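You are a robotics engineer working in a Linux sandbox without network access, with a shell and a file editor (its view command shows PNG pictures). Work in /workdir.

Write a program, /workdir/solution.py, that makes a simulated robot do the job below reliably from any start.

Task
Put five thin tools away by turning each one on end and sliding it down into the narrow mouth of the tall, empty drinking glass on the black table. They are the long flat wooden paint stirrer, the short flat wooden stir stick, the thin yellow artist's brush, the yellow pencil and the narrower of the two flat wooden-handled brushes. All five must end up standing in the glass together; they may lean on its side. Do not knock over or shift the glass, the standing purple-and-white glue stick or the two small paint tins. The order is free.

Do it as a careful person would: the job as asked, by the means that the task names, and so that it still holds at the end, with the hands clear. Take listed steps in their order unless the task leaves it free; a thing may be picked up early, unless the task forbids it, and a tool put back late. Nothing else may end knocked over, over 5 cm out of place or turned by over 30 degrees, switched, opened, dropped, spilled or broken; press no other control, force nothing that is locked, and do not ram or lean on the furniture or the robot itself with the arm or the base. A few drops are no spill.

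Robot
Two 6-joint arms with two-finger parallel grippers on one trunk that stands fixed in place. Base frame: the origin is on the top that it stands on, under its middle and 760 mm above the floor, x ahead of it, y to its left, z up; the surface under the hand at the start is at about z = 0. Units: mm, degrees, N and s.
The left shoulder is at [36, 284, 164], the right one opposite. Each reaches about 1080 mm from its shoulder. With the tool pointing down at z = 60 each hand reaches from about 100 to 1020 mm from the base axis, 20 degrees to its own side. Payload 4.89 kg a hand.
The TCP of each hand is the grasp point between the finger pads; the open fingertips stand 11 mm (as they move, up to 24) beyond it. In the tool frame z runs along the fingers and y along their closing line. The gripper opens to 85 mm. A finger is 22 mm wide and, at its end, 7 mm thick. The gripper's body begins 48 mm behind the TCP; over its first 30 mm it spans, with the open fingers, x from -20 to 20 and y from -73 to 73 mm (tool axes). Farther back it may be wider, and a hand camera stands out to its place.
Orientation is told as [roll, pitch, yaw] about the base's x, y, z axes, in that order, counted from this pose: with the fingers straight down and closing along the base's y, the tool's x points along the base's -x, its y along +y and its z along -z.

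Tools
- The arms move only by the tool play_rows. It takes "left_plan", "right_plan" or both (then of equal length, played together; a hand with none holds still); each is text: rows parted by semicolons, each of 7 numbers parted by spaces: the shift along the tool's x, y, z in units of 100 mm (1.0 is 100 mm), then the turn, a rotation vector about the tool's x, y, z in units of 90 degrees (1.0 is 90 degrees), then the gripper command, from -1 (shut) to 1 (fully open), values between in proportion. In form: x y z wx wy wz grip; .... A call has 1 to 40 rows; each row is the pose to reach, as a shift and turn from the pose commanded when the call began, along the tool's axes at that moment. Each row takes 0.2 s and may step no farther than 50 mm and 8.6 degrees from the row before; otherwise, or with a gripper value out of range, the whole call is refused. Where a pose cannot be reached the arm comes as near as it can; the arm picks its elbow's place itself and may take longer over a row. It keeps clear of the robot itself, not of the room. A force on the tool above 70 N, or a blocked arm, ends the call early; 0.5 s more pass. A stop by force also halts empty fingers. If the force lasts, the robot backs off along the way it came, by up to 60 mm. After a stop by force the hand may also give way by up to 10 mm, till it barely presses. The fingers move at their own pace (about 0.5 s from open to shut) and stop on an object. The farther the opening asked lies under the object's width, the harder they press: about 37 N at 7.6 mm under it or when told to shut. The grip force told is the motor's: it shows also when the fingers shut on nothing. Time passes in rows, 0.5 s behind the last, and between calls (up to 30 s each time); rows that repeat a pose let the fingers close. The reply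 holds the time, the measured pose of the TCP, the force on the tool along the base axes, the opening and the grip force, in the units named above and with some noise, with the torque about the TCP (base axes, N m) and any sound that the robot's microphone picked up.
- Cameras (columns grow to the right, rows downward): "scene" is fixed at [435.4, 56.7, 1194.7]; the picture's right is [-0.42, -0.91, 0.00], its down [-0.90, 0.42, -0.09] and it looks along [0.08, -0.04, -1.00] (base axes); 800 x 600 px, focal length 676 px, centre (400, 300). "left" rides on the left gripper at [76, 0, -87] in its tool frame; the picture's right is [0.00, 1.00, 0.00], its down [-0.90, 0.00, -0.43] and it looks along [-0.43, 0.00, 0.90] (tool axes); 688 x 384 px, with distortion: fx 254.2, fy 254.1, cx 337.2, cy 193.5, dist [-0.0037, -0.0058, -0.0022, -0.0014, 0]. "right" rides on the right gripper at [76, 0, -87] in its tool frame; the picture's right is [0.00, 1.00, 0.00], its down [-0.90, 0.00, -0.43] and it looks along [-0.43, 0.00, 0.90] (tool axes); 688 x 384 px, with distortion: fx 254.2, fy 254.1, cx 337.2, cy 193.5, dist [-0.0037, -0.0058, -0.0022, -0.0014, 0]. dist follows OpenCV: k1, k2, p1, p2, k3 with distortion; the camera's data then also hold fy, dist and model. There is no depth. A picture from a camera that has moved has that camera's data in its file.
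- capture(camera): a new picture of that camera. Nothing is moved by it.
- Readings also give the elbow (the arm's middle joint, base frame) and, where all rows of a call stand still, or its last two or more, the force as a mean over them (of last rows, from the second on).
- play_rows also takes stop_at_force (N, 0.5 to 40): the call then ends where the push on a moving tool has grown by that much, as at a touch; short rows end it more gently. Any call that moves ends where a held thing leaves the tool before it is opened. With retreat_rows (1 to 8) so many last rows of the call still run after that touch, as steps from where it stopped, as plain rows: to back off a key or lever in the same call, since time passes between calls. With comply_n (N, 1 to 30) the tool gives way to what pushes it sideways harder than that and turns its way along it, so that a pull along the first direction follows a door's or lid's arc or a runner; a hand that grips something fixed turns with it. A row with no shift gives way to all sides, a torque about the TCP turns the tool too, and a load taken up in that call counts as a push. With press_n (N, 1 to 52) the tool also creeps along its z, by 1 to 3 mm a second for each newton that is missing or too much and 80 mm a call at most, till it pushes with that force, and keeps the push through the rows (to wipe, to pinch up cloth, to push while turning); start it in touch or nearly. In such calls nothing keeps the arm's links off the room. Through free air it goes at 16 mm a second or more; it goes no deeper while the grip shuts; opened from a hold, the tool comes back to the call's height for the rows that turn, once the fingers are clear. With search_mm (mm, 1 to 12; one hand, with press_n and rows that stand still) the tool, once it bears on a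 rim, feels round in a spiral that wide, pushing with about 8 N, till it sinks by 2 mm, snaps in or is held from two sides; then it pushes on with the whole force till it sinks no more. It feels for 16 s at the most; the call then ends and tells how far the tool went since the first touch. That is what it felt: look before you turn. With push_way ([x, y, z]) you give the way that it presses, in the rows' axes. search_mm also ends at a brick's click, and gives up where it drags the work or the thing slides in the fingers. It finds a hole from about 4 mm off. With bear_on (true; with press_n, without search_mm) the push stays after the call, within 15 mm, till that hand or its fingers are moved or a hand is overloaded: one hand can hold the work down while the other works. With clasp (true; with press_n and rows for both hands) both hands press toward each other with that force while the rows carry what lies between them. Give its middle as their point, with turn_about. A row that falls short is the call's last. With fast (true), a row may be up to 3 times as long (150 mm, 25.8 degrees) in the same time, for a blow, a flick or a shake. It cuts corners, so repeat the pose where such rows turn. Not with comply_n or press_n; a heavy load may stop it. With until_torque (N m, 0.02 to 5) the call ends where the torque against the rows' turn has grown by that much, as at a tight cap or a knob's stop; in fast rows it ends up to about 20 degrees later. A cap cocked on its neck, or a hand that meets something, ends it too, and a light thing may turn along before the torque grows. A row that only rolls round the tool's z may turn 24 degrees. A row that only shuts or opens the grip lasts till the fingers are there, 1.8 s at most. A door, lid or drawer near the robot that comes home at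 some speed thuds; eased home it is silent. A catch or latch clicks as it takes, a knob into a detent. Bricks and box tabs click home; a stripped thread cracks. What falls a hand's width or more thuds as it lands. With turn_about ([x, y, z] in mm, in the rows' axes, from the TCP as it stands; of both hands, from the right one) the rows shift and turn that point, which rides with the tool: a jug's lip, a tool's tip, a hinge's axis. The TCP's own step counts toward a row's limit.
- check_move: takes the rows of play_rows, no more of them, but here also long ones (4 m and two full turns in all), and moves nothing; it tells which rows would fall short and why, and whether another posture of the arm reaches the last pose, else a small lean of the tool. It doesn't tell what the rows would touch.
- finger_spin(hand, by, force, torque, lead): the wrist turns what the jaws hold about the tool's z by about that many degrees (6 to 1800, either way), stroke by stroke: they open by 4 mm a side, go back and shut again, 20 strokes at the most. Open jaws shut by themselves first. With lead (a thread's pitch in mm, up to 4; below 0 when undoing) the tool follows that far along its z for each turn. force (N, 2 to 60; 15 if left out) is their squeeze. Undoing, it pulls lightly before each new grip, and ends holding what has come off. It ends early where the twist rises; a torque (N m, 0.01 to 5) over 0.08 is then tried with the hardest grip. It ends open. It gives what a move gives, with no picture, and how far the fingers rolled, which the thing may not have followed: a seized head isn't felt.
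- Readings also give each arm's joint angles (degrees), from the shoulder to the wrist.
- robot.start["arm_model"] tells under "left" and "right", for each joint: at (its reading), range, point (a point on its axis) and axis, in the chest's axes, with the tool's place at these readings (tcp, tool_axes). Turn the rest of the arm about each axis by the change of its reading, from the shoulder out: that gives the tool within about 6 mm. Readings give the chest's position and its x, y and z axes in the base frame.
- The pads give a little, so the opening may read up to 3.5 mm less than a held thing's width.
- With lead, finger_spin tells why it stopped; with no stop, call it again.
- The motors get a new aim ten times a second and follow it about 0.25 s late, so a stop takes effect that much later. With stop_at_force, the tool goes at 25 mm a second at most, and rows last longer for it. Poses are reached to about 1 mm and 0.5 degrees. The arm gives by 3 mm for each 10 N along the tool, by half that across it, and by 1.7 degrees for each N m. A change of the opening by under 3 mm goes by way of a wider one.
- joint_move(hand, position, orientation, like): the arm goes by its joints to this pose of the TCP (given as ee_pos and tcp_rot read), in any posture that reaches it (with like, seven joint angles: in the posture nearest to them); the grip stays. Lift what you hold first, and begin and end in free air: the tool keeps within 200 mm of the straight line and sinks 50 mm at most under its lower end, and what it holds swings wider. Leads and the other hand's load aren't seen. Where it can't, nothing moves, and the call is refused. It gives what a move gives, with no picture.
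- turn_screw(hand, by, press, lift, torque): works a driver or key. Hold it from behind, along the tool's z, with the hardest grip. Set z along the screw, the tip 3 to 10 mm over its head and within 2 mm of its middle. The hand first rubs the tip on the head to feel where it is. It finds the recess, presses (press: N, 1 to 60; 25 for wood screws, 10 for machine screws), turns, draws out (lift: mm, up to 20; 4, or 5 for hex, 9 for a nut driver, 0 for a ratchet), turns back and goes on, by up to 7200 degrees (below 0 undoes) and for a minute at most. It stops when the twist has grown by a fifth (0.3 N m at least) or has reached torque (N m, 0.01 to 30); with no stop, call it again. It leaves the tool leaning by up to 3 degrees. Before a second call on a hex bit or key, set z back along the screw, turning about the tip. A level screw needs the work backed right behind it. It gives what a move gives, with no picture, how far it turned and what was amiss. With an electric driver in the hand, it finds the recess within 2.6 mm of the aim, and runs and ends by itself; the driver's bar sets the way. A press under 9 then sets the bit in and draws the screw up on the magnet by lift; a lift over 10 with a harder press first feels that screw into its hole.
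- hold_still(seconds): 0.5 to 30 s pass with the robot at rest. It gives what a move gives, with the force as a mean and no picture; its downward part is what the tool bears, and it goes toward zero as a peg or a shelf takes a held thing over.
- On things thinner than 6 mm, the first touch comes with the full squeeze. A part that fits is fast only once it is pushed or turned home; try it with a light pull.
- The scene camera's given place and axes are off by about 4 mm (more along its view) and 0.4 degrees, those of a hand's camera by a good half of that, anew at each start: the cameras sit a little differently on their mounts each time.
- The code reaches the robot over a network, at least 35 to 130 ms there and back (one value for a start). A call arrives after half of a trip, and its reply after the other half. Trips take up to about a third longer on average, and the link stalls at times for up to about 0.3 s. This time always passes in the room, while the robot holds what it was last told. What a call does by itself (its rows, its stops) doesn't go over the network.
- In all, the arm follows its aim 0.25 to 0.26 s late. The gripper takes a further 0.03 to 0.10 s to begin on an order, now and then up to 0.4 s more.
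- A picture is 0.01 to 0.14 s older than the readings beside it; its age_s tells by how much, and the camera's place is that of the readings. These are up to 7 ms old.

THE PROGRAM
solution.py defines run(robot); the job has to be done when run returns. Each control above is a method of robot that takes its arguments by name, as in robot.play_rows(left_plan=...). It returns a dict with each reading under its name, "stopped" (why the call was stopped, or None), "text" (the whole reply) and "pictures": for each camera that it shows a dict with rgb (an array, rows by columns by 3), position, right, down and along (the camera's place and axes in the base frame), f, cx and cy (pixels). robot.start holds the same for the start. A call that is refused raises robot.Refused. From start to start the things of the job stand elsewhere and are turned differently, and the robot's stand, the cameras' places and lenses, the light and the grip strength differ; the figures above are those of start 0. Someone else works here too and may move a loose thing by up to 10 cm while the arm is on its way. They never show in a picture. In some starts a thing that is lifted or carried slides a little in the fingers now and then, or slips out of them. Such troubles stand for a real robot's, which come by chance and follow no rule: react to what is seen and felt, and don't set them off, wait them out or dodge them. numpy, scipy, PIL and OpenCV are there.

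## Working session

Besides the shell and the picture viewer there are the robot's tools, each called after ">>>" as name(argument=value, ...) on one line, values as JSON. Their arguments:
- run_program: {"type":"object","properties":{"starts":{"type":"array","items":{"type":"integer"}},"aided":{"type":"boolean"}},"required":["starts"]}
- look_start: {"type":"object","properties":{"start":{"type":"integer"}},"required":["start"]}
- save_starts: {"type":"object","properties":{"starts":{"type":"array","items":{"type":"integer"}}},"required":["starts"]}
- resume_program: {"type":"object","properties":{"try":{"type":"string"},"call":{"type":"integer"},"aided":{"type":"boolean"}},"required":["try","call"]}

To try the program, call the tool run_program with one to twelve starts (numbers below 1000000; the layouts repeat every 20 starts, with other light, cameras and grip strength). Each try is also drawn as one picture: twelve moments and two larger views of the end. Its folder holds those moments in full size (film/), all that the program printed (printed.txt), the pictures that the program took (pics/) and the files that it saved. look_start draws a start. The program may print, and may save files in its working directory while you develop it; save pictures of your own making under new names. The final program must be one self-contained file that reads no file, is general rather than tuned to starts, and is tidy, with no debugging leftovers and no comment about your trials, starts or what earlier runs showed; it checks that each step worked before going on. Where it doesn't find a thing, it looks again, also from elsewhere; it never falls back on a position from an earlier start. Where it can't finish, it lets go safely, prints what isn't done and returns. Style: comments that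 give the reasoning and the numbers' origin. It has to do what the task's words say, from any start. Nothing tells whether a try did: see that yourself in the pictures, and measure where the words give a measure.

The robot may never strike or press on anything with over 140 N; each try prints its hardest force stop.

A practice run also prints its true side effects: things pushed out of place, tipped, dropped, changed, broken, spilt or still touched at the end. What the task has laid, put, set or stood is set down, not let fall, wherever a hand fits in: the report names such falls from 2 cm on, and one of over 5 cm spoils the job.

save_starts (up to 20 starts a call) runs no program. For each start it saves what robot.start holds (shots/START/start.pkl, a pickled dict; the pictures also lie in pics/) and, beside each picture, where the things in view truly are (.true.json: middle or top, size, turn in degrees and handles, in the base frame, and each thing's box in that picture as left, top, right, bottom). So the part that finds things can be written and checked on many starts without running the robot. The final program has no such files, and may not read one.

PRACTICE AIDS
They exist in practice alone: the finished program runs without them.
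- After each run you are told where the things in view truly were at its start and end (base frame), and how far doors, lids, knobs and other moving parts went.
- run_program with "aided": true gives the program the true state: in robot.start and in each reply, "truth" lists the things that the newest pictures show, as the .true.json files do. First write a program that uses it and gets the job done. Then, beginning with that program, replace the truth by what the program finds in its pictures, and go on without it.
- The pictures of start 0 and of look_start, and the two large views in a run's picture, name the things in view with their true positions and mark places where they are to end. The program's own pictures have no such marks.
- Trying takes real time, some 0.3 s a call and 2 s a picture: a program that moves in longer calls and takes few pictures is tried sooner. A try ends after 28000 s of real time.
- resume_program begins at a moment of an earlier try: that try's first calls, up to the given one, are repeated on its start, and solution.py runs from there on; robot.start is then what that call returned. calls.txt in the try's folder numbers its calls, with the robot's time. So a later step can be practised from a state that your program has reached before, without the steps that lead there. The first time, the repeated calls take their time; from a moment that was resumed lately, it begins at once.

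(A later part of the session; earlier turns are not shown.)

>>> run_program(starts=[504,507,509,511,513,515])

```text
start 504: the program ran to its end; ended at 602 s after 246 calls; force stops 0; side effects: none; picture: runs/025_start504/film.png
truly, at the start (base frame, mm): wooden paint paddle middle [500.0, 230.0, 74.0], turned -90.0 degrees; tall glass middle [580.0, 120.0, 75.0], turned -90.0 degrees; round display stand middle [604.0, -166.0, 34.0], turned -90.0 degrees; yellow artist brush middle [375.0, -164.0, 42.0], turned 0.0 degrees; pencil middle [722.0, 205.0, 4.0], turned -68.0 degrees; narrow chip brush middle [382.0, -188.0, 46.0], turned -6.0 degrees; wooden stir stick middle [830.0, 50.0, 73.0], turned -90.0 degrees; glue stick middle [1067.0, 247.0, 49.0], turned 156.0 degrees; brown jar lid middle [661.0, -140.0, 185.0], turned -89.0 degrees; gold paint flip lid middle [611.0, -222.0, 159.0], turned to -0.0 degrees (shut 0.0, open 150.0); pearl paint flip lid middle [585.0, -268.0, 159.0], turned to -0.0 degrees (shut 0.0, open 150.0); silver glitter paint flip lid middle [589.0, -88.0, 159.0], turned to -0.0 degrees (shut 0.0, open 150.0); black bottle cap middle [611.0, -222.0, 148.0], turned -98.0 degrees; black bottle cap middle [586.0, -268.0, 148.0], turned -86.0 degrees; gold glitter paint flip lid middle [565.0, -57.0, 159.0], turned to -0.0 degrees (shut 0.0, open 150.0); black bottle cap middle [589.0, -88.0, 148.0], turned -76.0 degrees
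truly, at the end (base frame, mm): wooden paint paddle middle [560.0, 131.0, 139.0], turned -22.0 degrees; tall glass middle [580.0, 120.0, 75.0], turned -90.0 degrees; round display stand middle [604.0, -166.0, 34.0], turned -90.0 degrees; yellow artist brush middle [578.0, 102.0, 103.0], turned -36.0 degrees; pencil middle [597.0, 132.0, 100.0], turned 165.0 degrees; narrow chip brush middle [594.0, 113.0, 111.0], turned -32.0 degrees; glue stick middle [1067.0, 247.0, 49.0], turned 156.0 degrees; old picture on canvas middle [365.0, 485.0, 9.0], turned -90.0 degrees; pearl paint flip lid middle [585.0, -268.0, 159.0], turned to -0.0 degrees (shut 0.0, open 150.0); black bottle cap middle [586.0, -268.0, 148.0], turned -86.0 degrees; white rag middle [418.0, -351.0, 10.0]; rinsing jar middle [500.0, -630.0, 58.0], turned -90.0 degrees; silver paint flip lid middle [630.0, -285.0, 159.0], turned to -0.0 degrees (shut 0.0, open 150.0); wide chip brush middle [383.0, -234.0, 42.0], turned -10.0 degrees; black bottle cap middle [630.0, -285.0, 148.0], turned -70.0 degrees; pearl paint bottle middle [586.0, -268.0, 107.0], turned -86.0 degrees
truly, parts that move: gold paint flip lid turns from 0 (shut) to 150 (open) degrees: -0 at the start, -0 to -0 on the way, -0 at the end; pearl paint flip lid turns from 0 (shut) to 150 (open) degrees: -0 at the start, -0 to -0 on the way, -0 at the end; silver glitter paint flip lid turns from 0 (shut) to 150 (open) degrees: -0 at the start, -0 to -0 on the way, -0 at the end; gold glitter paint flip lid turns from 0 (shut) to 150 (open) degrees: -0 at the start, -0 to -0 on the way, -0 at the end; silver paint flip lid turns from 0 (shut) to 150 (open) degrees: -0 at the start, -0 to -0 on the way, -0 at the end
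all five tools stand in the glass

start 507: the program ran to its end; ended at 651 s after 257 calls; force stops 0; side effects: none; picture: runs/025_start507/film.png
truly, at the start (base frame, mm): wooden paint paddle middle [500.0, 230.0, 74.0], turned -90.0 degrees; tall glass middle [613.0, 192.0, 75.0], turned 106.0 degrees; round display stand middle [604.0, -166.0, 34.0], turned -90.0 degrees; yellow artist brush middle [375.0, -164.0, 42.0], turned 0.0 degrees; pencil middle [758.0, 252.0, 4.0], turned 138.0 degrees; narrow chip brush middle [382.0, -188.0, 46.0], turned -6.0 degrees; wooden stir stick middle [830.0, 50.0, 73.0], turned -90.0 degrees; glue stick middle [885.0, 173.0, 49.0], turned 131.0 degrees; gold glitter paint flip lid middle [565.0, -57.0, 159.0], turned to -0.0 degrees (shut 0.0, open 150.0); black bottle cap middle [565.0, -57.0, 148.0], turned -93.0 degrees; silver glitter paint flip lid middle [589.0, -88.0, 159.0], turned to -0.0 degrees (shut 0.0, open 150.0); black bottle cap middle [589.0, -88.0, 148.0], turned -76.0 degrees; small enamel tin middle [500.0, 230.0, 36.0], turned -90.0 degrees; brown jar lid middle [661.0, -140.0, 185.0], turned -89.0 degrees; gold glitter paint bottle middle [565.0, -57.0, 107.0], turned -93.0 degrees; gold paint cup middle [585.0, 370.0, 22.0], turned -90.0 degrees
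truly, at the end (base frame, mm): wooden paint paddle middle [594.0, 203.0, 139.0], turned -26.0 degrees; tall glass middle [613.0, 192.0, 75.0], turned 106.0 degrees; round display stand middle [604.0, -166.0, 34.0], turned -90.0 degrees; yellow artist brush middle [606.0, 173.0, 103.0], turned -67.0 degrees; pencil middle [629.0, 204.0, 99.0], turned 167.0 degrees; narrow chip brush middle [627.0, 185.0, 111.0], turned -35.0 degrees; wooden stir stick middle [632.0, 181.0, 89.0], turned 159.0 degrees; glue stick middle [885.0, 173.0, 49.0], turned 131.0 degrees; old picture on canvas middle [365.0, 485.0, 9.0], turned -90.0 degrees; pearl paint flip lid middle [585.0, -268.0, 159.0], turned to -0.0 degrees (shut 0.0, open 150.0); black bottle cap middle [586.0, -268.0, 148.0], turned -86.0 degrees; white rag middle [418.0, -351.0, 10.0]; rinsing jar middle [500.0, -630.0, 58.0], turned -90.0 degrees; wide chip brush middle [384.0, -233.0, 42.0], turned -10.0 degrees; silver paint flip lid middle [630.0, -285.0, 159.0], turned to -0.0 degrees (shut 0.0, open 150.0); black bottle cap middle [630.0, -285.0, 148.0], turned -70.0 degrees
truly, parts that move: gold glitter paint flip lid turns from 0 (shut) to 150 (open) degrees: -0 at the start, -0 to -0 on the way, -0 at the end; silver glitter paint flip lid turns from 0 (shut) to 150 (open) degrees: -0 at the start, -0 to -0 on the way, -0 at the end; gold paint flip lid turns from 0 (shut) to 150 (open) degrees: -0 at the start, -0 to -0 on the way, -0 at the end; pearl paint flip lid turns from 0 (shut) to 150 (open) degrees: -0 at the start, -0 to -0 on the way, -0 at the end; silver paint flip lid turns from 0 (shut) to 150 (open) degrees: -0 at the start, -0 to -0 on the way, -0 at the end
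pencil: it slipped out of the fingers
all five tools stand in the glass

start 509: the program ran to its end; ended at 616 s after 231 calls; force stops 0; side effects: none; picture: runs/025_start509/film.png
truly, at the start (base frame, mm): wooden paint paddle middle [500.0, 230.0, 74.0], turned -90.0 degrees; tall glass middle [614.0, 234.0, 75.0], turned -53.0 degrees; round display stand middle [604.0, -166.0, 34.0], turned -90.0 degrees; yellow artist brush middle [375.0, -164.0, 42.0], turned 0.0 degrees; pencil middle [753.0, 190.0, 4.0], turned -133.0 degrees; narrow chip brush middle [382.0, -188.0, 46.0], turned -6.0 degrees; wooden stir stick middle [830.0, 50.0, 73.0], turned -90.0 degrees; glue stick middle [974.0, 188.0, 49.0], turned 21.0 degrees; brown jar lid middle [661.0, -140.0, 185.0], turned -89.0 degrees; gold paint flip lid middle [611.0, -222.0, 159.0], turned to -0.0 degrees (shut 0.0, open 150.0); pearl paint flip lid middle [585.0, -268.0, 159.0], turned to -0.0 degrees (shut 0.0, open 150.0); silver glitter paint flip lid middle [589.0, -88.0, 159.0], turned to -0.0 degrees (shut 0.0, open 150.0); black bottle cap middle [611.0, -222.0, 148.0], turned -98.0 degrees; gold glitter paint flip lid middle [565.0, -57.0, 159.0], turned to -0.0 degrees (shut 0.0, open 150.0); black bottle cap middle [586.0, -268.0, 148.0], turned -86.0 degrees; black bottle cap middle [589.0, -88.0, 148.0], turned -76.0 degrees
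truly, at the end (base frame, mm): wooden paint paddle middle [595.0, 245.0, 139.0], turned -29.0 degrees; tall glass middle [614.0, 234.0, 75.0], turned -53.0 degrees; round display stand middle [604.0, -166.0, 34.0], turned -90.0 degrees; yellow artist brush middle [607.0, 216.0, 103.0], turned -78.0 degrees; pencil middle [630.0, 245.0, 99.0], turned 165.0 degrees; narrow chip brush middle [627.0, 226.0, 111.0], turned -28.0 degrees; wooden stir stick middle [633.0, 224.0, 89.0], turned 149.0 degrees; glue stick middle [974.0, 188.0, 49.0], turned 21.0 degrees; old picture on canvas middle [365.0, 485.0, 9.0], turned -90.0 degrees; pearl paint flip lid middle [585.0, -268.0, 159.0], turned to -0.0 degrees (shut 0.0, open 150.0); black bottle cap middle [586.0, -268.0, 148.0], turned -86.0 degrees; white rag middle [418.0, -351.0, 10.0]; rinsing jar middle [500.0, -630.0, 58.0], turned -90.0 degrees; wide chip brush middle [385.0, -232.0, 43.0], turned -10.0 degrees; silver paint flip lid middle [630.0, -285.0, 159.0], turned to -0.0 degrees (shut 0.0, open 150.0); black bottle cap middle [630.0, -285.0, 148.0], turned -70.0 degrees
truly, parts that move: gold paint flip lid turns from 0 (shut) to 150 (open) degrees: -0 at the start, -0 to -0 on the way, -0 at the end; pearl paint flip lid turns from 0 (shut) to 150 (open) degrees: -0 at the start, -0 to -0 on the way, -0 at the end; silver glitter paint flip lid turns from 0 (shut) to 150 (open) degrees: -0 at the start, -0 to -0 on the way, -0 at the end; gold glitter paint flip lid turns from 0 (shut) to 150 (open) degrees: -0 at the start, -0 to -0 on the way, -0 at the end; silver paint flip lid turns from 0 (shut) to 150 (open) degrees: -0 at the start, -0 to -0 on the way, -0 at the end
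all five tools stand in the glass

start 511: the program ran to its end; ended at 588 s after 239 calls; force stops 0; side effects: none; picture: runs/025_start511/film.png
truly, at the start (base frame, mm): wooden paint paddle middle [500.0, 230.0, 74.0], turned -90.0 degrees; tall glass middle [580.0, 120.0, 75.0], turned -90.0 degrees; round display stand middle [604.0, -166.0, 34.0], turned -90.0 degrees; yellow artist brush middle [375.0, -164.0, 42.0], turned 0.0 degrees; pencil middle [666.0, 230.0, 4.0], turned -1.0 degrees; narrow chip brush middle [382.0, -188.0, 46.0], turned -6.0 degrees; wooden stir stick middle [830.0, 50.0, 73.0], turned -90.0 degrees; glue stick middle [960.0, 182.0, 49.0], turned 96.0 degrees; pearl paint flip lid middle [585.0, -268.0, 159.0], turned to -0.0 degrees (shut 0.0, open 150.0); gold paint flip lid middle [611.0, -222.0, 159.0], turned to -0.0 degrees (shut 0.0, open 150.0); silver glitter paint flip lid middle [589.0, -88.0, 159.0], turned to -0.0 degrees (shut 0.0, open 150.0); gold glitter paint flip lid middle [565.0, -57.0, 159.0], turned to -0.0 degrees (shut 0.0, open 150.0); black bottle cap middle [586.0, -268.0, 148.0], turned -86.0 degrees; brown jar lid middle [661.0, -140.0, 185.0], turned -89.0 degrees; black bottle cap middle [611.0, -222.0, 148.0], turned -98.0 degrees; black bottle cap middle [589.0, -88.0, 148.0], turned -76.0 degrees
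truly, at the end (base frame, mm): wooden paint paddle middle [561.0, 132.0, 139.0], turned -49.0 degrees; tall glass middle [580.0, 120.0, 75.0], turned -90.0 degrees; round display stand middle [604.0, -166.0, 34.0], turned -90.0 degrees; yellow artist brush middle [574.0, 101.0, 104.0], turned -76.0 degrees; pencil middle [596.0, 133.0, 100.0], turned -30.0 degrees; narrow chip brush middle [595.0, 112.0, 111.0], turned -44.0 degrees; wooden stir stick middle [598.0, 110.0, 89.0], turned 155.0 degrees; glue stick middle [960.0, 182.0, 49.0], turned 96.0 degrees; old picture on canvas middle [365.0, 485.0, 9.0], turned -90.0 degrees; pearl paint flip lid middle [585.0, -268.0, 159.0], turned to -0.0 degrees (shut 0.0, open 150.0); black bottle cap middle [586.0, -268.0, 148.0], turned -86.0 degrees; white rag middle [418.0, -351.0, 10.0]; rinsing jar middle [500.0, -630.0, 58.0], turned -90.0 degrees; wide chip brush middle [384.0, -233.0, 42.0], turned -10.0 degrees; silver paint flip lid middle [630.0, -285.0, 159.0], turned to -0.0 degrees (shut 0.0, open 150.0); black bottle cap middle [630.0, -285.0, 148.0], turned -70.0 degrees
truly, parts that move: pearl paint flip lid turns from 0 (shut) to 150 (open) degrees: -0 at the start, -0 to -0 on the way, -0 at the end; gold paint flip lid turns from 0 (shut) to 150 (open) degrees: -0 at the start, -0 to -0 on the way, -0 at the end; silver glitter paint flip lid turns from 0 (shut) to 150 (open) degrees: -0 at the start, -0 to -0 on the way, -0 at the end; gold glitter paint flip lid turns from 0 (shut) to 150 (open) degrees: -0 at the start, -0 to -0 on the way, -0 at the end; silver paint flip lid turns from 0 (shut) to 150 (open) degrees: -0 at the start, -0 to -0 on the way, -0 at the end
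all five tools stand in the glass

start 513: the program ran to its end; ended at 583 s after 233 calls; force stops 0; side effects: none; picture: runs/025_start513/film.png
truly, at the start (base frame, mm): wooden paint paddle middle [500.0, 230.0, 74.0], turned -90.0 degrees; tall glass middle [613.0, 76.0, 75.0], turned 130.0 degrees; round display stand middle [604.0, -166.0, 34.0], turned -90.0 degrees; yellow artist brush middle [375.0, -164.0, 42.0], turned 0.0 degrees; pencil middle [822.0, 230.0, 4.0], turned -62.0 degrees; narrow chip brush middle [382.0, -188.0, 46.0], turned -6.0 degrees; wooden stir stick middle [830.0, 50.0, 73.0], turned -90.0 degrees; glue stick middle [967.0, 96.0, 49.0], turned 153.0 degrees; pearl paint flip lid middle [585.0, -268.0, 159.0], turned to -0.0 degrees (shut 0.0, open 150.0); gold paint flip lid middle [611.0, -222.0, 159.0], turned to -0.0 degrees (shut 0.0, open 150.0); silver glitter paint flip lid middle [589.0, -88.0, 159.0], turned to -0.0 degrees (shut 0.0, open 150.0); gold glitter paint flip lid middle [565.0, -57.0, 159.0], turned to -0.0 degrees (shut 0.0, open 150.0); black bottle cap middle [586.0, -268.0, 148.0], turned -86.0 degrees; black bottle cap middle [611.0, -222.0, 148.0], turned -98.0 degrees; brown jar lid middle [661.0, -140.0, 185.0], turned -89.0 degrees; black bottle cap middle [589.0, -88.0, 148.0], turned -76.0 degrees
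truly, at the end (base frame, mm): wooden paint paddle middle [594.0, 88.0, 139.0], turned -24.0 degrees; tall glass middle [613.0, 76.0, 75.0], turned 130.0 degrees; round display stand middle [604.0, -166.0, 34.0], turned -90.0 degrees; yellow artist brush middle [605.0, 57.0, 103.0], turned -74.0 degrees; pencil middle [629.0, 88.0, 99.0], turned 166.0 degrees; narrow chip brush middle [627.0, 69.0, 111.0], turned -28.0 degrees; glue stick middle [967.0, 96.0, 49.0], turned 153.0 degrees; old picture on canvas middle [365.0, 485.0, 9.0], turned -90.0 degrees; pearl paint flip lid middle [585.0, -268.0, 159.0], turned to -0.0 degrees (shut 0.0, open 150.0); black bottle cap middle [586.0, -268.0, 148.0], turned -86.0 degrees; white rag middle [418.0, -351.0, 10.0]; rinsing jar middle [500.0, -630.0, 58.0], turned -90.0 degrees; wide chip brush middle [383.0, -233.0, 42.0], turned -10.0 degrees; silver paint flip lid middle [630.0, -285.0, 159.0], turned to -0.0 degrees (shut 0.0, open 150.0); black bottle cap middle [630.0, -285.0, 148.0], turned -70.0 degrees; pearl paint bottle middle [586.0, -268.0, 107.0], turned -86.0 degrees
truly, parts that move: pearl paint flip lid turns from 0 (shut) to 150 (open) degrees: -0 at the start, -0 to -0 on the way, -0 at the end; gold paint flip lid turns from 0 (shut) to 150 (open) degrees: -0 at the start, -0 to -0 on the way, -0 at the end; silver glitter paint flip lid turns from 0 (shut) to 150 (open) degrees: -0 at the start, -0 to -0 on the way, -0 at the end; gold glitter paint flip lid turns from 0 (shut) to 150 (open) degrees: -0 at the start, -0 to -0 on the way, -0 at the end; silver paint flip lid turns from 0 (shut) to 150 (open) degrees: -0 at the start, -0 to -0 on the way, -0 at the end
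all five tools stand in the glass

start 515: the program ran to its end; ended at 625 s after 245 calls; force stops 0; side effects: none; picture: runs/025_start515/film.png
truly, at the start (base frame, mm): wooden paint paddle middle [500.0, 180.0, 74.0], turned -90.0 degrees; tall glass middle [581.0, 56.0, 75.0], turned 86.0 degrees; round display stand middle [604.0, -216.0, 34.0], turned -90.0 degrees; yellow artist brush middle [375.0, -214.0, 42.0], turned 0.0 degrees; pencil middle [785.0, 232.0, 4.0], turned -173.0 degrees; narrow chip brush middle [382.0, -238.0, 46.0], turned -6.0 degrees; wooden stir stick middle [830.0, 0.0, 73.0], turned -90.0 degrees; glue stick middle [1077.0, 215.0, 49.0], turned -95.0 degrees; gold glitter paint flip lid middle [565.0, -107.0, 159.0], turned to -0.0 degrees (shut 0.0, open 150.0); silver glitter paint flip lid middle [589.0, -138.0, 159.0], turned to -0.0 degrees (shut 0.0, open 150.0); black bottle cap middle [565.0, -107.0, 148.0], turned -93.0 degrees; black bottle cap middle [589.0, -138.0, 148.0], turned -76.0 degrees; brown jar lid middle [661.0, -190.0, 185.0], turned -89.0 degrees; gold paint flip lid middle [611.0, -272.0, 159.0], turned to -0.0 degrees (shut 0.0, open 150.0); black bottle cap middle [611.0, -272.0, 148.0], turned -98.0 degrees; pearl paint flip lid middle [585.0, -318.0, 159.0], turned to -0.0 degrees (shut 0.0, open 150.0)
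truly, at the end (base frame, mm): wooden paint paddle middle [562.0, 67.0, 139.0], turned -25.0 degrees; tall glass middle [581.0, 56.0, 75.0], turned 86.0 degrees; round display stand middle [604.0, -216.0, 34.0], turned -90.0 degrees; yellow artist brush middle [580.0, 37.0, 103.0], turned -44.0 degrees; pencil middle [597.0, 69.0, 100.0], turned -13.0 degrees; narrow chip brush middle [595.0, 50.0, 111.0], turned -31.0 degrees; wooden stir stick middle [600.0, 45.0, 89.0], turned 145.0 degrees; glue stick middle [1077.0, 215.0, 49.0], turned -95.0 degrees; pearl paint flip lid middle [585.0, -318.0, 159.0], turned to -0.0 degrees (shut 0.0, open 150.0); black bottle cap middle [586.0, -318.0, 148.0], turned -86.0 degrees; old picture on canvas middle [365.0, 435.0, 9.0], turned -90.0 degrees; wide chip brush middle [383.0, -284.0, 42.0], turned -10.0 degrees; white rag middle [418.0, -401.0, 10.0]; silver paint flip lid middle [630.0, -335.0, 159.0], turned to -0.0 degrees (shut 0.0, open 150.0); black bottle cap middle [630.0, -335.0, 148.0], turned -70.0 degrees; gold paint flip lid middle [611.0, -272.0, 159.0], turned to -0.0 degrees (shut 0.0, open 150.0)
truly, parts that move: gold glitter paint flip lid turns from 0 (shut) to 150 (open) degrees: -0 at the start, -0 to -0 on the way, -0 at the end; silver glitter paint flip lid turns from 0 (shut) to 150 (open) degrees: -0 at the start, -0 to -0 on the way, -0 at the end; gold paint flip lid turns from 0 (shut) to 150 (open) degrees: -0 at the start, -0 to -0 on the way, -0 at the end; pearl paint flip lid turns from 0 (shut) to 150 (open) degrees: -0 at the start, -0 to -0 on the way, -0 at the end; silver paint flip lid turns from 0 (shut) to 150 (open) degrees: -0 at the start, -0 to -0 on the way, -0 at the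 end
all five tools stand in the glass
```

```bash
cd /workdir && python3 dev/stickpics.py 025_start504,580,120 025_start513,613,76 && cat dev/stickpics.py | head -40; ls runs/025_start507; grep -n "" runs/025_start507/calls.txt | sed -n 150,200p | cut -c1-170
```

```text
# the right camera's side views of the glass after each insertion (the picture between two left ones)
import sys,glob,cv2,json,numpy as np
rows=[]
for a in sys.argv[1:]:
    r,x,y=a.split(',')
    fs=sorted(glob.glob(f'/workdir/runs/{r}/pics/*.png'),key=lambda f:int(f.split('/')[-1].split('_')[0]))
    S=[(fs[i],fs[i+1]) for i in range(16,len(fs)-1) if 'right' in fs[i] and 'left' in fs[i-1] and 'left' in fs[i+1]]
    ims=[]
    for f in (S[0][0],S[0][1],S[1][0],S[-1][0],S[-1][1]):
        c=json.load(open(f[:-3]+'json')); im=cv2.imread(f)
        d=np.array([float(x),float(y),115])-c['position']; z=d@c['along']; u=c['cx']+c['f']*(d@c['right'])/z; v=c['cy']+c['f']*(d@c['down'])/z
        s=330/(c['f']*230/z); M=np.array([[s,0,165-s*u],[0,s,165-s*v]]); im=cv2.warpAffine(im,M,(330,330),flags=cv2.INTER_CUBIC)
        im=(255*(im/255)**0.7).astype(np.uint8)[::-1,::-1].copy(); cv2.putText(im,r[9:]+' '+f.split('/')[-1][:-4],(5,20),0,0.6,(0,255,0),2); ims.append(im)
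    rows.append(np.hstack(ims))
cv2.imwrite('/workdir/pics/a.png',np.vstack(rows))
calls.txt
film
film.png
pics
printed.txt
solution.py
150:150 378.4 s play_rows
151:151 386.8 s play_rows
152:152 389.5 s play_rows
153:153 390.9 s play_rows
154:154 392.0 s play_rows
155:155 396.5 s play_rows
156:156 396.6 s capture
157:157 398.1 s play_rows
158:158 398.1 s capture
159:159 401.5 s play_rows
160:160 401.6 s capture
161:161 411.6 s play_rows
162:162 420.5 s play_rows
163:163 421.7 s play_rows
164:164 421.8 s capture
165:165 425.2 s play_rows
166:166 425.2 s capture
167:167 427.2 s play_rows
168:168 429.7 s play_rows
169:169 430.7 s play_rows
170:170 430.8 s capture
171:171 432.0 s play_rows
172:172 435.5 s play_rows
173:173 437.1 s play_rows
174:174 438.1 s play_rows
175:175 439.3 s play_rows
176:176 443.6 s play_rows
177:177 445.0 s play_rows
178:178 451.4 s play_rows
179:179 451.4 s capture
180:180 454.6 s play_rows
181:181 454.6 s capture
182:182 458.4 s play_rows
183:183 458.4 s capture
184:184 463.6 s play_rows
185:185 463.7 s capture
186:186 468.8 s play_rows
187:187 468.9 s capture
188:188 473.1 s play_rows
189:189 473.2 s capture
190:190 475.5 s play_rows
191:191 479.0 s play_rows
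192:192 480.0 s play_rows
193:193 480.1 s capture
194:194 481.3 s play_rows
195:195 482.3 s play_rows
196:196 483.3 s play_rows
197:197 484.2 s play_rows
198:198 485.2 s play_rows
199:199 488.7 s play_rows
200:200 490.1 s play_rows
```

View /workdir/pics/a.png

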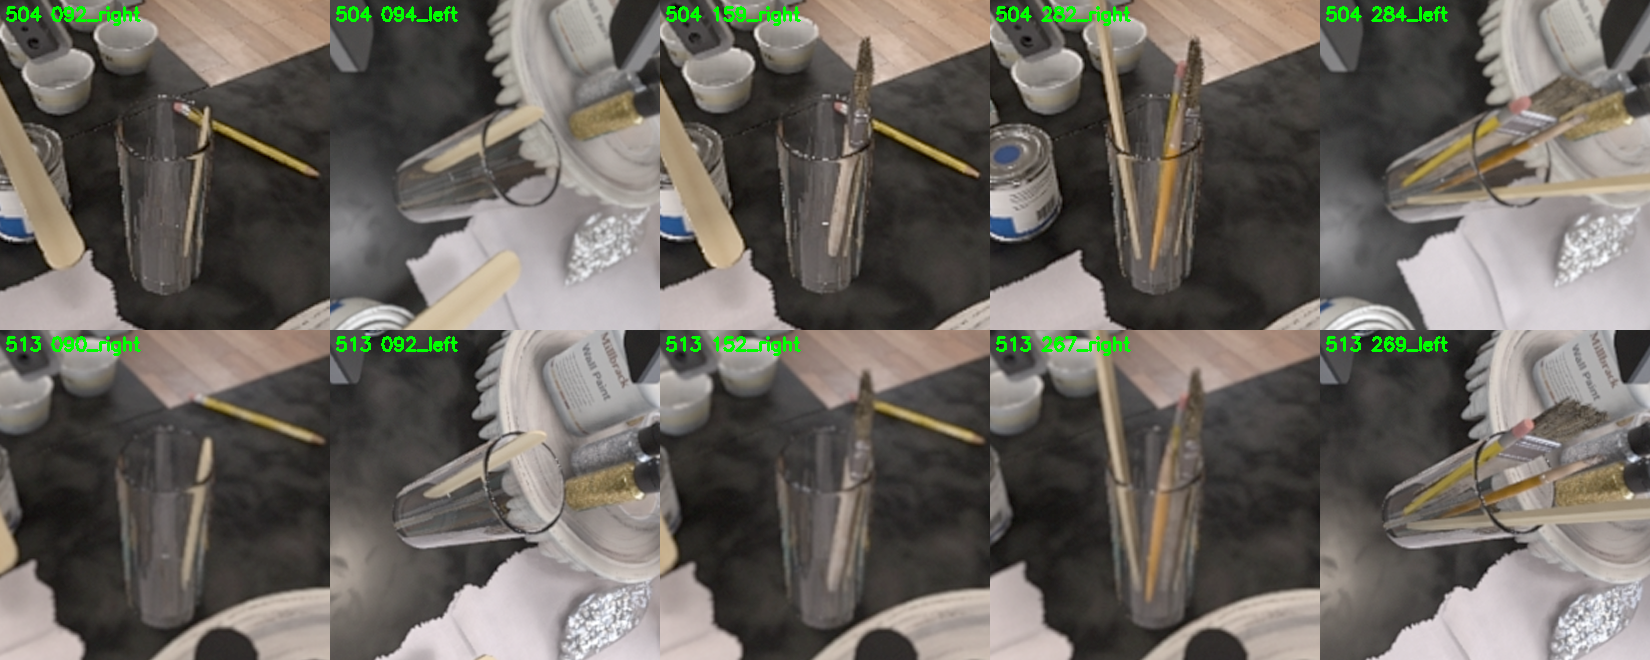

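>>> run_program(starts=[516,517,506,510,512,501])

```text
start 516: the program ran to its end; ended at 610 s after 247 calls; force stops 0; side effects: none; picture: runs/026_start516/film.png
truly, at the start (base frame, mm): wooden paint paddle middle [500.0, 230.0, 74.0], turned -90.0 degrees; tall glass middle [585.0, 113.0, 75.0], turned -10.0 degrees; round display stand middle [604.0, -166.0, 34.0], turned -90.0 degrees; yellow artist brush middle [375.0, -164.0, 42.0], turned 0.0 degrees; pencil middle [793.0, 174.0, 4.0], turned -42.0 degrees; narrow chip brush middle [382.0, -188.0, 46.0], turned -6.0 degrees; wooden stir stick middle [830.0, 50.0, 73.0], turned -90.0 degrees; glue stick middle [1071.0, 230.0, 49.0], turned 17.0 degrees; pearl paint flip lid middle [585.0, -268.0, 159.0], turned to -0.0 degrees (shut 0.0, open 150.0); gold glitter paint flip lid middle [565.0, -57.0, 159.0], turned to -0.0 degrees (shut 0.0, open 150.0); silver glitter paint flip lid middle [589.0, -88.0, 159.0], turned to -0.0 degrees (shut 0.0, open 150.0); gold paint flip lid middle [611.0, -222.0, 159.0], turned to -0.0 degrees (shut 0.0, open 150.0); brown jar lid middle [661.0, -140.0, 185.0], turned -89.0 degrees; black bottle cap middle [586.0, -268.0, 148.0], turned -86.0 degrees; black bottle cap middle [565.0, -57.0, 148.0], turned -93.0 degrees; black bottle cap middle [589.0, -88.0, 148.0], turned -76.0 degrees
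truly, at the end (base frame, mm): wooden paint paddle middle [565.0, 124.0, 139.0], turned -25.0 degrees; tall glass middle [585.0, 113.0, 75.0], turned -10.0 degrees; round display stand middle [604.0, -166.0, 34.0], turned -90.0 degrees; yellow artist brush middle [582.0, 94.0, 103.0], turned -48.0 degrees; pencil middle [602.0, 124.0, 100.0], turned 165.0 degrees; narrow chip brush middle [598.0, 105.0, 111.0], turned -30.0 degrees; glue stick middle [1071.0, 230.0, 49.0], turned 17.0 degrees; old picture on canvas middle [365.0, 485.0, 9.0], turned -90.0 degrees; pearl paint flip lid middle [585.0, -268.0, 159.0], turned to -0.0 degrees (shut 0.0, open 150.0); black bottle cap middle [586.0, -268.0, 148.0], turned -86.0 degrees; white rag middle [418.0, -351.0, 10.0]; rinsing jar middle [500.0, -630.0, 58.0], turned -90.0 degrees; silver paint flip lid middle [630.0, -285.0, 159.0], turned to -0.0 degrees (shut 0.0, open 150.0); wide chip brush middle [383.0, -233.0, 42.0], turned -10.0 degrees; black bottle cap middle [630.0, -285.0, 148.0], turned -70.0 degrees; pearl paint bottle middle [586.0, -268.0, 107.0], turned -86.0 degrees
truly, parts that move: pearl paint flip lid turns from 0 (shut) to 150 (open) degrees: -0 at the start, -0 to -0 on the way, -0 at the end; gold glitter paint flip lid turns from 0 (shut) to 150 (open) degrees: -0 at the start, -0 to -0 on the way, -0 at the end; silver glitter paint flip lid turns from 0 (shut) to 150 (open) degrees: -0 at the start, -0 to -0 on the way, -0 at the end; gold paint flip lid turns from 0 (shut) to 150 (open) degrees: -0 at the start, -0 to -0 on the way, -0 at the end; silver paint flip lid turns from 0 (shut) to 150 (open) degrees: -0 at the start, -0 to -0 on the way, -0 at the end
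all five tools stand in the glass

start 517: the program ran to its end; ended at 627 s after 263 calls; force stops 0; side effects: none; picture: runs/026_start517/film.png
truly, at the start (base frame, mm): wooden paint paddle middle [500.0, 180.0, 74.0], turned -90.0 degrees; tall glass middle [580.0, 70.0, 75.0], turned -90.0 degrees; round display stand middle [604.0, -216.0, 34.0], turned -90.0 degrees; yellow artist brush middle [375.0, -214.0, 42.0], turned 0.0 degrees; pencil middle [741.0, 110.0, 4.0], turned -89.0 degrees; narrow chip brush middle [382.0, -238.0, 46.0], turned -6.0 degrees; wooden stir stick middle [830.0, 0.0, 73.0], turned -90.0 degrees; glue stick middle [986.0, 141.0, 49.0], turned -1.0 degrees; pearl paint flip lid middle [585.0, -318.0, 159.0], turned to -0.0 degrees (shut 0.0, open 150.0); gold paint flip lid middle [611.0, -272.0, 159.0], turned to -0.0 degrees (shut 0.0, open 150.0); black bottle cap middle [585.0, -318.0, 148.0], turned -86.0 degrees; black bottle cap middle [611.0, -272.0, 148.0], turned -98.0 degrees; brown jar lid middle [661.0, -190.0, 185.0], turned -89.0 degrees; silver paint flip lid middle [630.0, -335.0, 159.0], turned to -0.0 degrees (shut 0.0, open 150.0); silver glitter paint flip lid middle [589.0, -138.0, 159.0], turned to -0.0 degrees (shut 0.0, open 150.0); black bottle cap middle [630.0, -335.0, 148.0], turned -70.0 degrees
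truly, at the end (base frame, mm): wooden paint paddle middle [561.0, 81.0, 139.0], turned -19.0 degrees; tall glass middle [580.0, 70.0, 75.0], turned -90.0 degrees; round display stand middle [604.0, -216.0, 34.0], turned -90.0 degrees; yellow artist brush middle [578.0, 52.0, 103.0], turned -42.0 degrees; pencil middle [596.0, 81.0, 99.0], turned 164.0 degrees; narrow chip brush middle [594.0, 62.0, 111.0], turned -32.0 degrees; glue stick middle [986.0, 141.0, 49.0], turned -1.0 degrees; pearl paint flip lid middle [585.0, -318.0, 159.0], turned to -0.0 degrees (shut 0.0, open 150.0); black bottle cap middle [585.0, -318.0, 148.0], turned -86.0 degrees; old picture on canvas middle [365.0, 435.0, 9.0], turned -90.0 degrees; wide chip brush middle [383.0, -284.0, 42.0], turned -10.0 degrees; white rag middle [418.0, -401.0, 10.0]; silver paint flip lid middle [630.0, -335.0, 159.0], turned to -0.0 degrees (shut 0.0, open 150.0); black bottle cap middle [630.0, -335.0, 148.0], turned -70.0 degrees; gold paint flip lid middle [611.0, -272.0, 159.0], turned to -0.0 degrees (shut 0.0, open 150.0); pearl paint bottle middle [585.0, -318.0, 107.0], turned -86.0 degrees
truly, parts that move: pearl paint flip lid turns from 0 (shut) to 150 (open) degrees: -0 at the start, -0 to -0 on the way, -0 at the end; gold paint flip lid turns from 0 (shut) to 150 (open) degrees: -0 at the start, -0 to -0 on the way, -0 at the end; silver paint flip lid turns from 0 (shut) to 150 (open) degrees: -0 at the start, -0 to -0 on the way, -0 at the end; silver glitter paint flip lid turns from 0 (shut) to 150 (open) degrees: -0 at the start, -0 to -0 on the way, -0 at the end; gold glitter paint flip lid turns from 0 (shut) to 150 (open) degrees: -0 at the start, -0 to -0 on the way, -0 at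 the end
pencil: it slipped out of the fingers
all five tools stand in the glass

start 506: the program ran to its end; ended at 557 s after 225 calls; force stops 0; side effects: none; picture: runs/026_start506/film.png
truly, at the start (base frame, mm): wooden paint paddle middle [500.0, 180.0, 74.0], turned -90.0 degrees; tall glass middle [580.0, 70.0, 75.0], turned -90.0 degrees; round display stand middle [604.0, -216.0, 34.0], turned -90.0 degrees; yellow artist brush middle [375.0, -214.0, 42.0], turned 0.0 degrees; pencil middle [748.0, 216.0, 4.0], turned 151.0 degrees; narrow chip brush middle [382.0, -238.0, 46.0], turned -6.0 degrees; wooden stir stick middle [830.0, 0.0, 73.0], turned -90.0 degrees; glue stick middle [925.0, 68.0, 49.0], turned -164.0 degrees; pearl paint flip lid middle [585.0, -318.0, 159.0], turned to -0.0 degrees (shut 0.0, open 150.0); gold paint flip lid middle [611.0, -272.0, 159.0], turned to -0.0 degrees (shut 0.0, open 150.0); black bottle cap middle [585.0, -318.0, 148.0], turned -86.0 degrees; black bottle cap middle [611.0, -272.0, 148.0], turned -98.0 degrees; brown jar lid middle [661.0, -190.0, 185.0], turned -89.0 degrees; silver glitter paint flip lid middle [589.0, -138.0, 159.0], turned to -0.0 degrees (shut 0.0, open 150.0); silver paint flip lid middle [630.0, -335.0, 159.0], turned to -0.0 degrees (shut 0.0, open 150.0); gold glitter paint flip lid middle [565.0, -107.0, 159.0], turned to -0.0 degrees (shut 0.0, open 150.0)
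truly, at the end (base frame, mm): wooden paint paddle middle [560.0, 80.0, 139.0], turned -31.0 degrees; tall glass middle [580.0, 70.0, 75.0], turned -90.0 degrees; round display stand middle [604.0, -216.0, 34.0], turned -90.0 degrees; yellow artist brush middle [577.0, 51.0, 103.0], turned -43.0 degrees; pencil middle [595.0, 81.0, 99.0], turned 173.0 degrees; narrow chip brush middle [593.0, 63.0, 111.0], turned -29.0 degrees; glue stick middle [925.0, 68.0, 49.0], turned -164.0 degrees; pearl paint flip lid middle [585.0, -318.0, 159.0], turned to -0.0 degrees (shut 0.0, open 150.0); black bottle cap middle [585.0, -318.0, 148.0], turned -86.0 degrees; old picture on canvas middle [365.0, 435.0, 9.0], turned -90.0 degrees; wide chip brush middle [383.0, -283.0, 42.0], turned -10.0 degrees; white rag middle [418.0, -401.0, 10.0]; silver paint flip lid middle [630.0, -335.0, 159.0], turned to -0.0 degrees (shut 0.0, open 150.0); black bottle cap middle [630.0, -335.0, 148.0], turned -70.0 degrees; gold paint flip lid middle [611.0, -272.0, 159.0], turned to -0.0 degrees (shut 0.0, open 150.0); pearl paint bottle middle [585.0, -318.0, 107.0], turned -86.0 degrees
truly, parts that move: pearl paint flip lid turns from 0 (shut) to 150 (open) degrees: -0 at the start, -0 to -0 on the way, -0 at the end; gold paint flip lid turns from 0 (shut) to 150 (open) degrees: -0 at the start, -0 to -0 on the way, -0 at the end; silver glitter paint flip lid turns from 0 (shut) to 150 (open) degrees: -0 at the start, -0 to -0 on the way, -0 at the end; silver paint flip lid turns from 0 (shut) to 150 (open) degrees: -0 at the start, -0 to -0 on the way, -0 at the end; gold glitter paint flip lid turns from 0 (shut) to 150 (open) degrees: -0 at the start, -0 to -0 on the way, -0 at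 the end
all five tools stand in the glass

start 510: the program ran to its end; ended at 710 s after 261 calls; force stops 0; side effects: none; picture: runs/026_start510/film.png
truly, at the start (base frame, mm): wooden paint paddle middle [500.0, 230.0, 74.0], turned -90.0 degrees; tall glass middle [591.0, 214.0, 75.0], turned 76.0 degrees; round display stand middle [604.0, -166.0, 34.0], turned -90.0 degrees; yellow artist brush middle [375.0, -164.0, 42.0], turned 0.0 degrees; pencil middle [931.0, 103.0, 4.0], turned -81.0 degrees; narrow chip brush middle [382.0, -188.0, 46.0], turned -6.0 degrees; wooden stir stick middle [830.0, 50.0, 73.0], turned -90.0 degrees; glue stick middle [1040.0, 225.0, 49.0], turned -146.0 degrees; brown jar lid middle [661.0, -140.0, 185.0], turned -89.0 degrees; gold paint flip lid middle [611.0, -222.0, 159.0], turned to -0.0 degrees (shut 0.0, open 150.0); silver glitter paint flip lid middle [589.0, -88.0, 159.0], turned to -0.0 degrees (shut 0.0, open 150.0); pearl paint flip lid middle [585.0, -268.0, 159.0], turned to -0.0 degrees (shut 0.0, open 150.0); black bottle cap middle [611.0, -222.0, 148.0], turned -98.0 degrees; gold glitter paint flip lid middle [565.0, -57.0, 159.0], turned to -0.0 degrees (shut 0.0, open 150.0); black bottle cap middle [589.0, -88.0, 148.0], turned -76.0 degrees; black bottle cap middle [586.0, -268.0, 148.0], turned -86.0 degrees
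truly, at the end (base frame, mm): wooden paint paddle middle [571.0, 224.0, 139.0], turned -23.0 degrees; tall glass middle [591.0, 214.0, 75.0], turned 76.0 degrees; round display stand middle [604.0, -166.0, 34.0], turned -90.0 degrees; yellow artist brush middle [584.0, 196.0, 103.0], turned -83.0 degrees; pencil middle [607.0, 226.0, 99.0], turned 169.0 degrees; narrow chip brush middle [604.0, 207.0, 111.0], turned -30.0 degrees; glue stick middle [1040.0, 225.0, 49.0], turned -146.0 degrees; old picture on canvas middle [365.0, 485.0, 9.0], turned -90.0 degrees; pearl paint flip lid middle [585.0, -268.0, 159.0], turned to -0.0 degrees (shut 0.0, open 150.0); black bottle cap middle [586.0, -268.0, 148.0], turned -86.0 degrees; white rag middle [418.0, -351.0, 10.0]; rinsing jar middle [500.0, -630.0, 58.0], turned -90.0 degrees; wide chip brush middle [383.0, -234.0, 42.0], turned -10.0 degrees; silver paint flip lid middle [630.0, -285.0, 159.0], turned to -0.0 degrees (shut 0.0, open 150.0); black bottle cap middle [630.0, -285.0, 148.0], turned -70.0 degrees; pearl paint bottle middle [586.0, -268.0, 107.0], turned -86.0 degrees
truly, parts that move: gold paint flip lid turns from 0 (shut) to 150 (open) degrees: -0 at the start, -0 to -0 on the way, -0 at the end; silver glitter paint flip lid turns from 0 (shut) to 150 (open) degrees: -0 at the start, -0 to -0 on the way, -0 at the end; pearl paint flip lid turns from 0 (shut) to 150 (open) degrees: -0 at the start, -0 to -0 on the way, -0 at the end; gold glitter paint flip lid turns from 0 (shut) to 150 (open) degrees: -0 at the start, -0 to -0 on the way, -0 at the end; silver paint flip lid turns from 0 (shut) to 150 (open) degrees: -0 at the start, -0 to -0 on the way, -0 at the end
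all five tools stand in the glass

start 512: the program ran to its end; ended at 613 s after 244 calls; force stops 0; side effects: none; picture: runs/026_start512/film.png
truly, at the start (base frame, mm): wooden paint paddle middle [500.0, 180.0, 74.0], turned -90.0 degrees; tall glass middle [596.0, 106.0, 75.0], turned 90.0 degrees; round display stand middle [604.0, -216.0, 34.0], turned -90.0 degrees; yellow artist brush middle [375.0, -214.0, 42.0], turned 0.0 degrees; pencil middle [733.0, 153.0, 4.0], turned 74.0 degrees; narrow chip brush middle [382.0, -238.0, 46.0], turned -6.0 degrees; wooden stir stick middle [830.0, 0.0, 73.0], turned -90.0 degrees; glue stick middle [963.0, -9.0, 49.0], turned -26.0 degrees; gold paint flip lid middle [611.0, -272.0, 159.0], turned to -0.0 degrees (shut 0.0, open 150.0); pearl paint flip lid middle [585.0, -318.0, 159.0], turned to -0.0 degrees (shut 0.0, open 150.0); brown jar lid middle [661.0, -190.0, 185.0], turned -89.0 degrees; black bottle cap middle [611.0, -272.0, 148.0], turned -98.0 degrees; black bottle cap middle [585.0, -318.0, 148.0], turned -86.0 degrees; silver paint flip lid middle [630.0, -335.0, 159.0], turned to -0.0 degrees (shut 0.0, open 150.0); black bottle cap middle [630.0, -335.0, 148.0], turned -70.0 degrees; silver glitter paint flip lid middle [589.0, -138.0, 159.0], turned to -0.0 degrees (shut 0.0, open 150.0)
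truly, at the end (base frame, mm): wooden paint paddle middle [577.0, 118.0, 139.0], turned -29.0 degrees; tall glass middle [596.0, 106.0, 75.0], turned 90.0 degrees; round display stand middle [604.0, -216.0, 34.0], turned -90.0 degrees; yellow artist brush middle [594.0, 87.0, 103.0], turned -53.0 degrees; pencil middle [611.0, 118.0, 100.0], turned -20.0 degrees; narrow chip brush middle [610.0, 98.0, 111.0], turned -34.0 degrees; wooden stir stick middle [615.0, 95.0, 89.0], turned 145.0 degrees; glue stick middle [963.0, -9.0, 49.0], turned -26.0 degrees; pearl paint flip lid middle [585.0, -318.0, 159.0], turned to -0.0 degrees (shut 0.0, open 150.0); black bottle cap middle [585.0, -318.0, 148.0], turned -86.0 degrees; old picture on canvas middle [365.0, 435.0, 9.0], turned -90.0 degrees; wide chip brush middle [383.0, -284.0, 42.0], turned -10.0 degrees; white rag middle [418.0, -401.0, 10.0]; silver paint flip lid middle [630.0, -335.0, 159.0], turned to -0.0 degrees (shut 0.0, open 150.0); black bottle cap middle [630.0, -335.0, 148.0], turned -70.0 degrees; gold paint flip lid middle [611.0, -272.0, 159.0], turned to -0.0 degrees (shut 0.0, open 150.0)
truly, parts that move: gold paint flip lid turns from 0 (shut) to 150 (open) degrees: -0 at the start, -0 to -0 on the way, -0 at the end; pearl paint flip lid turns from 0 (shut) to 150 (open) degrees: -0 at the start, -0 to -0 on the way, -0 at the end; silver paint flip lid turns from 0 (shut) to 150 (open) degrees: -0 at the start, -0 to -0 on the way, -0 at the end; silver glitter paint flip lid turns from 0 (shut) to 150 (open) degrees: -0 at the start, -0 to -0 on the way, -0 at the end; gold glitter paint flip lid turns from 0 (shut) to 150 (open) degrees: -0 at the start, -0 to -0 on the way, -0 at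 the end
all five tools stand in the glass

start 501: the program ran to its end; ended at 577 s after 245 calls; force stops 0; side effects: none; picture: runs/026_start501/film.png
truly, at the start (base frame, mm): wooden paint paddle middle [500.0, 230.0, 74.0], turned -90.0 degrees; tall glass middle [583.0, 87.0, 75.0], turned 68.0 degrees; round display stand middle [604.0, -166.0, 34.0], turned -90.0 degrees; yellow artist brush middle [375.0, -164.0, 42.0], turned 0.0 degrees; pencil middle [707.0, 258.0, 4.0], turned -159.0 degrees; narrow chip brush middle [382.0, -188.0, 46.0], turned -6.0 degrees; wooden stir stick middle [830.0, 50.0, 73.0], turned -90.0 degrees; glue stick middle [978.0, 176.0, 49.0], turned 74.0 degrees; brown jar lid middle [661.0, -140.0, 185.0], turned -89.0 degrees; silver glitter paint flip lid middle [589.0, -88.0, 159.0], turned to -0.0 degrees (shut 0.0, open 150.0); gold paint flip lid middle [611.0, -222.0, 159.0], turned to -0.0 degrees (shut 0.0, open 150.0); gold glitter paint flip lid middle [565.0, -57.0, 159.0], turned to -0.0 degrees (shut 0.0, open 150.0); black bottle cap middle [589.0, -88.0, 148.0], turned -76.0 degrees; black bottle cap middle [611.0, -222.0, 148.0], turned -98.0 degrees; black bottle cap middle [565.0, -57.0, 148.0], turned -93.0 degrees; pearl paint flip lid middle [585.0, -268.0, 159.0], turned to -0.0 degrees (shut 0.0, open 150.0)
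truly, at the end (base frame, mm): wooden paint paddle middle [564.0, 100.0, 139.0], turned -25.0 degrees; tall glass middle [583.0, 87.0, 75.0], turned 68.0 degrees; round display stand middle [604.0, -166.0, 34.0], turned -90.0 degrees; yellow artist brush middle [581.0, 68.0, 103.0], turned -53.0 degrees; pencil middle [599.0, 99.0, 99.0], turned 162.0 degrees; narrow chip brush middle [596.0, 79.0, 111.0], turned -31.0 degrees; wooden stir stick middle [602.0, 78.0, 89.0], turned 145.0 degrees; glue stick middle [978.0, 176.0, 49.0], turned 74.0 degrees; old picture on canvas middle [365.0, 485.0, 9.0], turned -90.0 degrees; pearl paint flip lid middle [585.0, -268.0, 159.0], turned to -0.0 degrees (shut 0.0, open 150.0); black bottle cap middle [586.0, -268.0, 148.0], turned -86.0 degrees; white rag middle [418.0, -351.0, 10.0]; rinsing jar middle [500.0, -630.0, 58.0], turned -90.0 degrees; wide chip brush middle [383.0, -234.0, 42.0], turned -10.0 degrees; silver paint flip lid middle [630.0, -285.0, 159.0], turned to -0.0 degrees (shut 0.0, open 150.0); black bottle cap middle [630.0, -285.0, 148.0], turned -70.0 degrees
truly, parts that move: silver glitter paint flip lid turns from 0 (shut) to 150 (open) degrees: -0 at the start, -0 to -0 on the way, -0 at the end; gold paint flip lid turns from 0 (shut) to 150 (open) degrees: -0 at the start, -0 to -0 on the way, -0 at the end; gold glitter paint flip lid turns from 0 (shut) to 150 (open) degrees: -0 at the start, -0 to -0 on the way, -0 at the end; pearl paint flip lid turns from 0 (shut) to 150 (open) degrees: -0 at the start, -0 to -0 on the way, -0 at the end; silver paint flip lid turns from 0 (shut) to 150 (open) degrees: -0 at the start, -0 to -0 on the way, -0 at the end
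all five tools stand in the glass
```

```bash
cd /workdir && python3 dev/stickpics.py 026_start516,585,113 026_start517,580,70 026_start506,580,70 026_start510,591,214; cmp solution.py runs/026_start501/solution.py && echo same
```

```text
same
```

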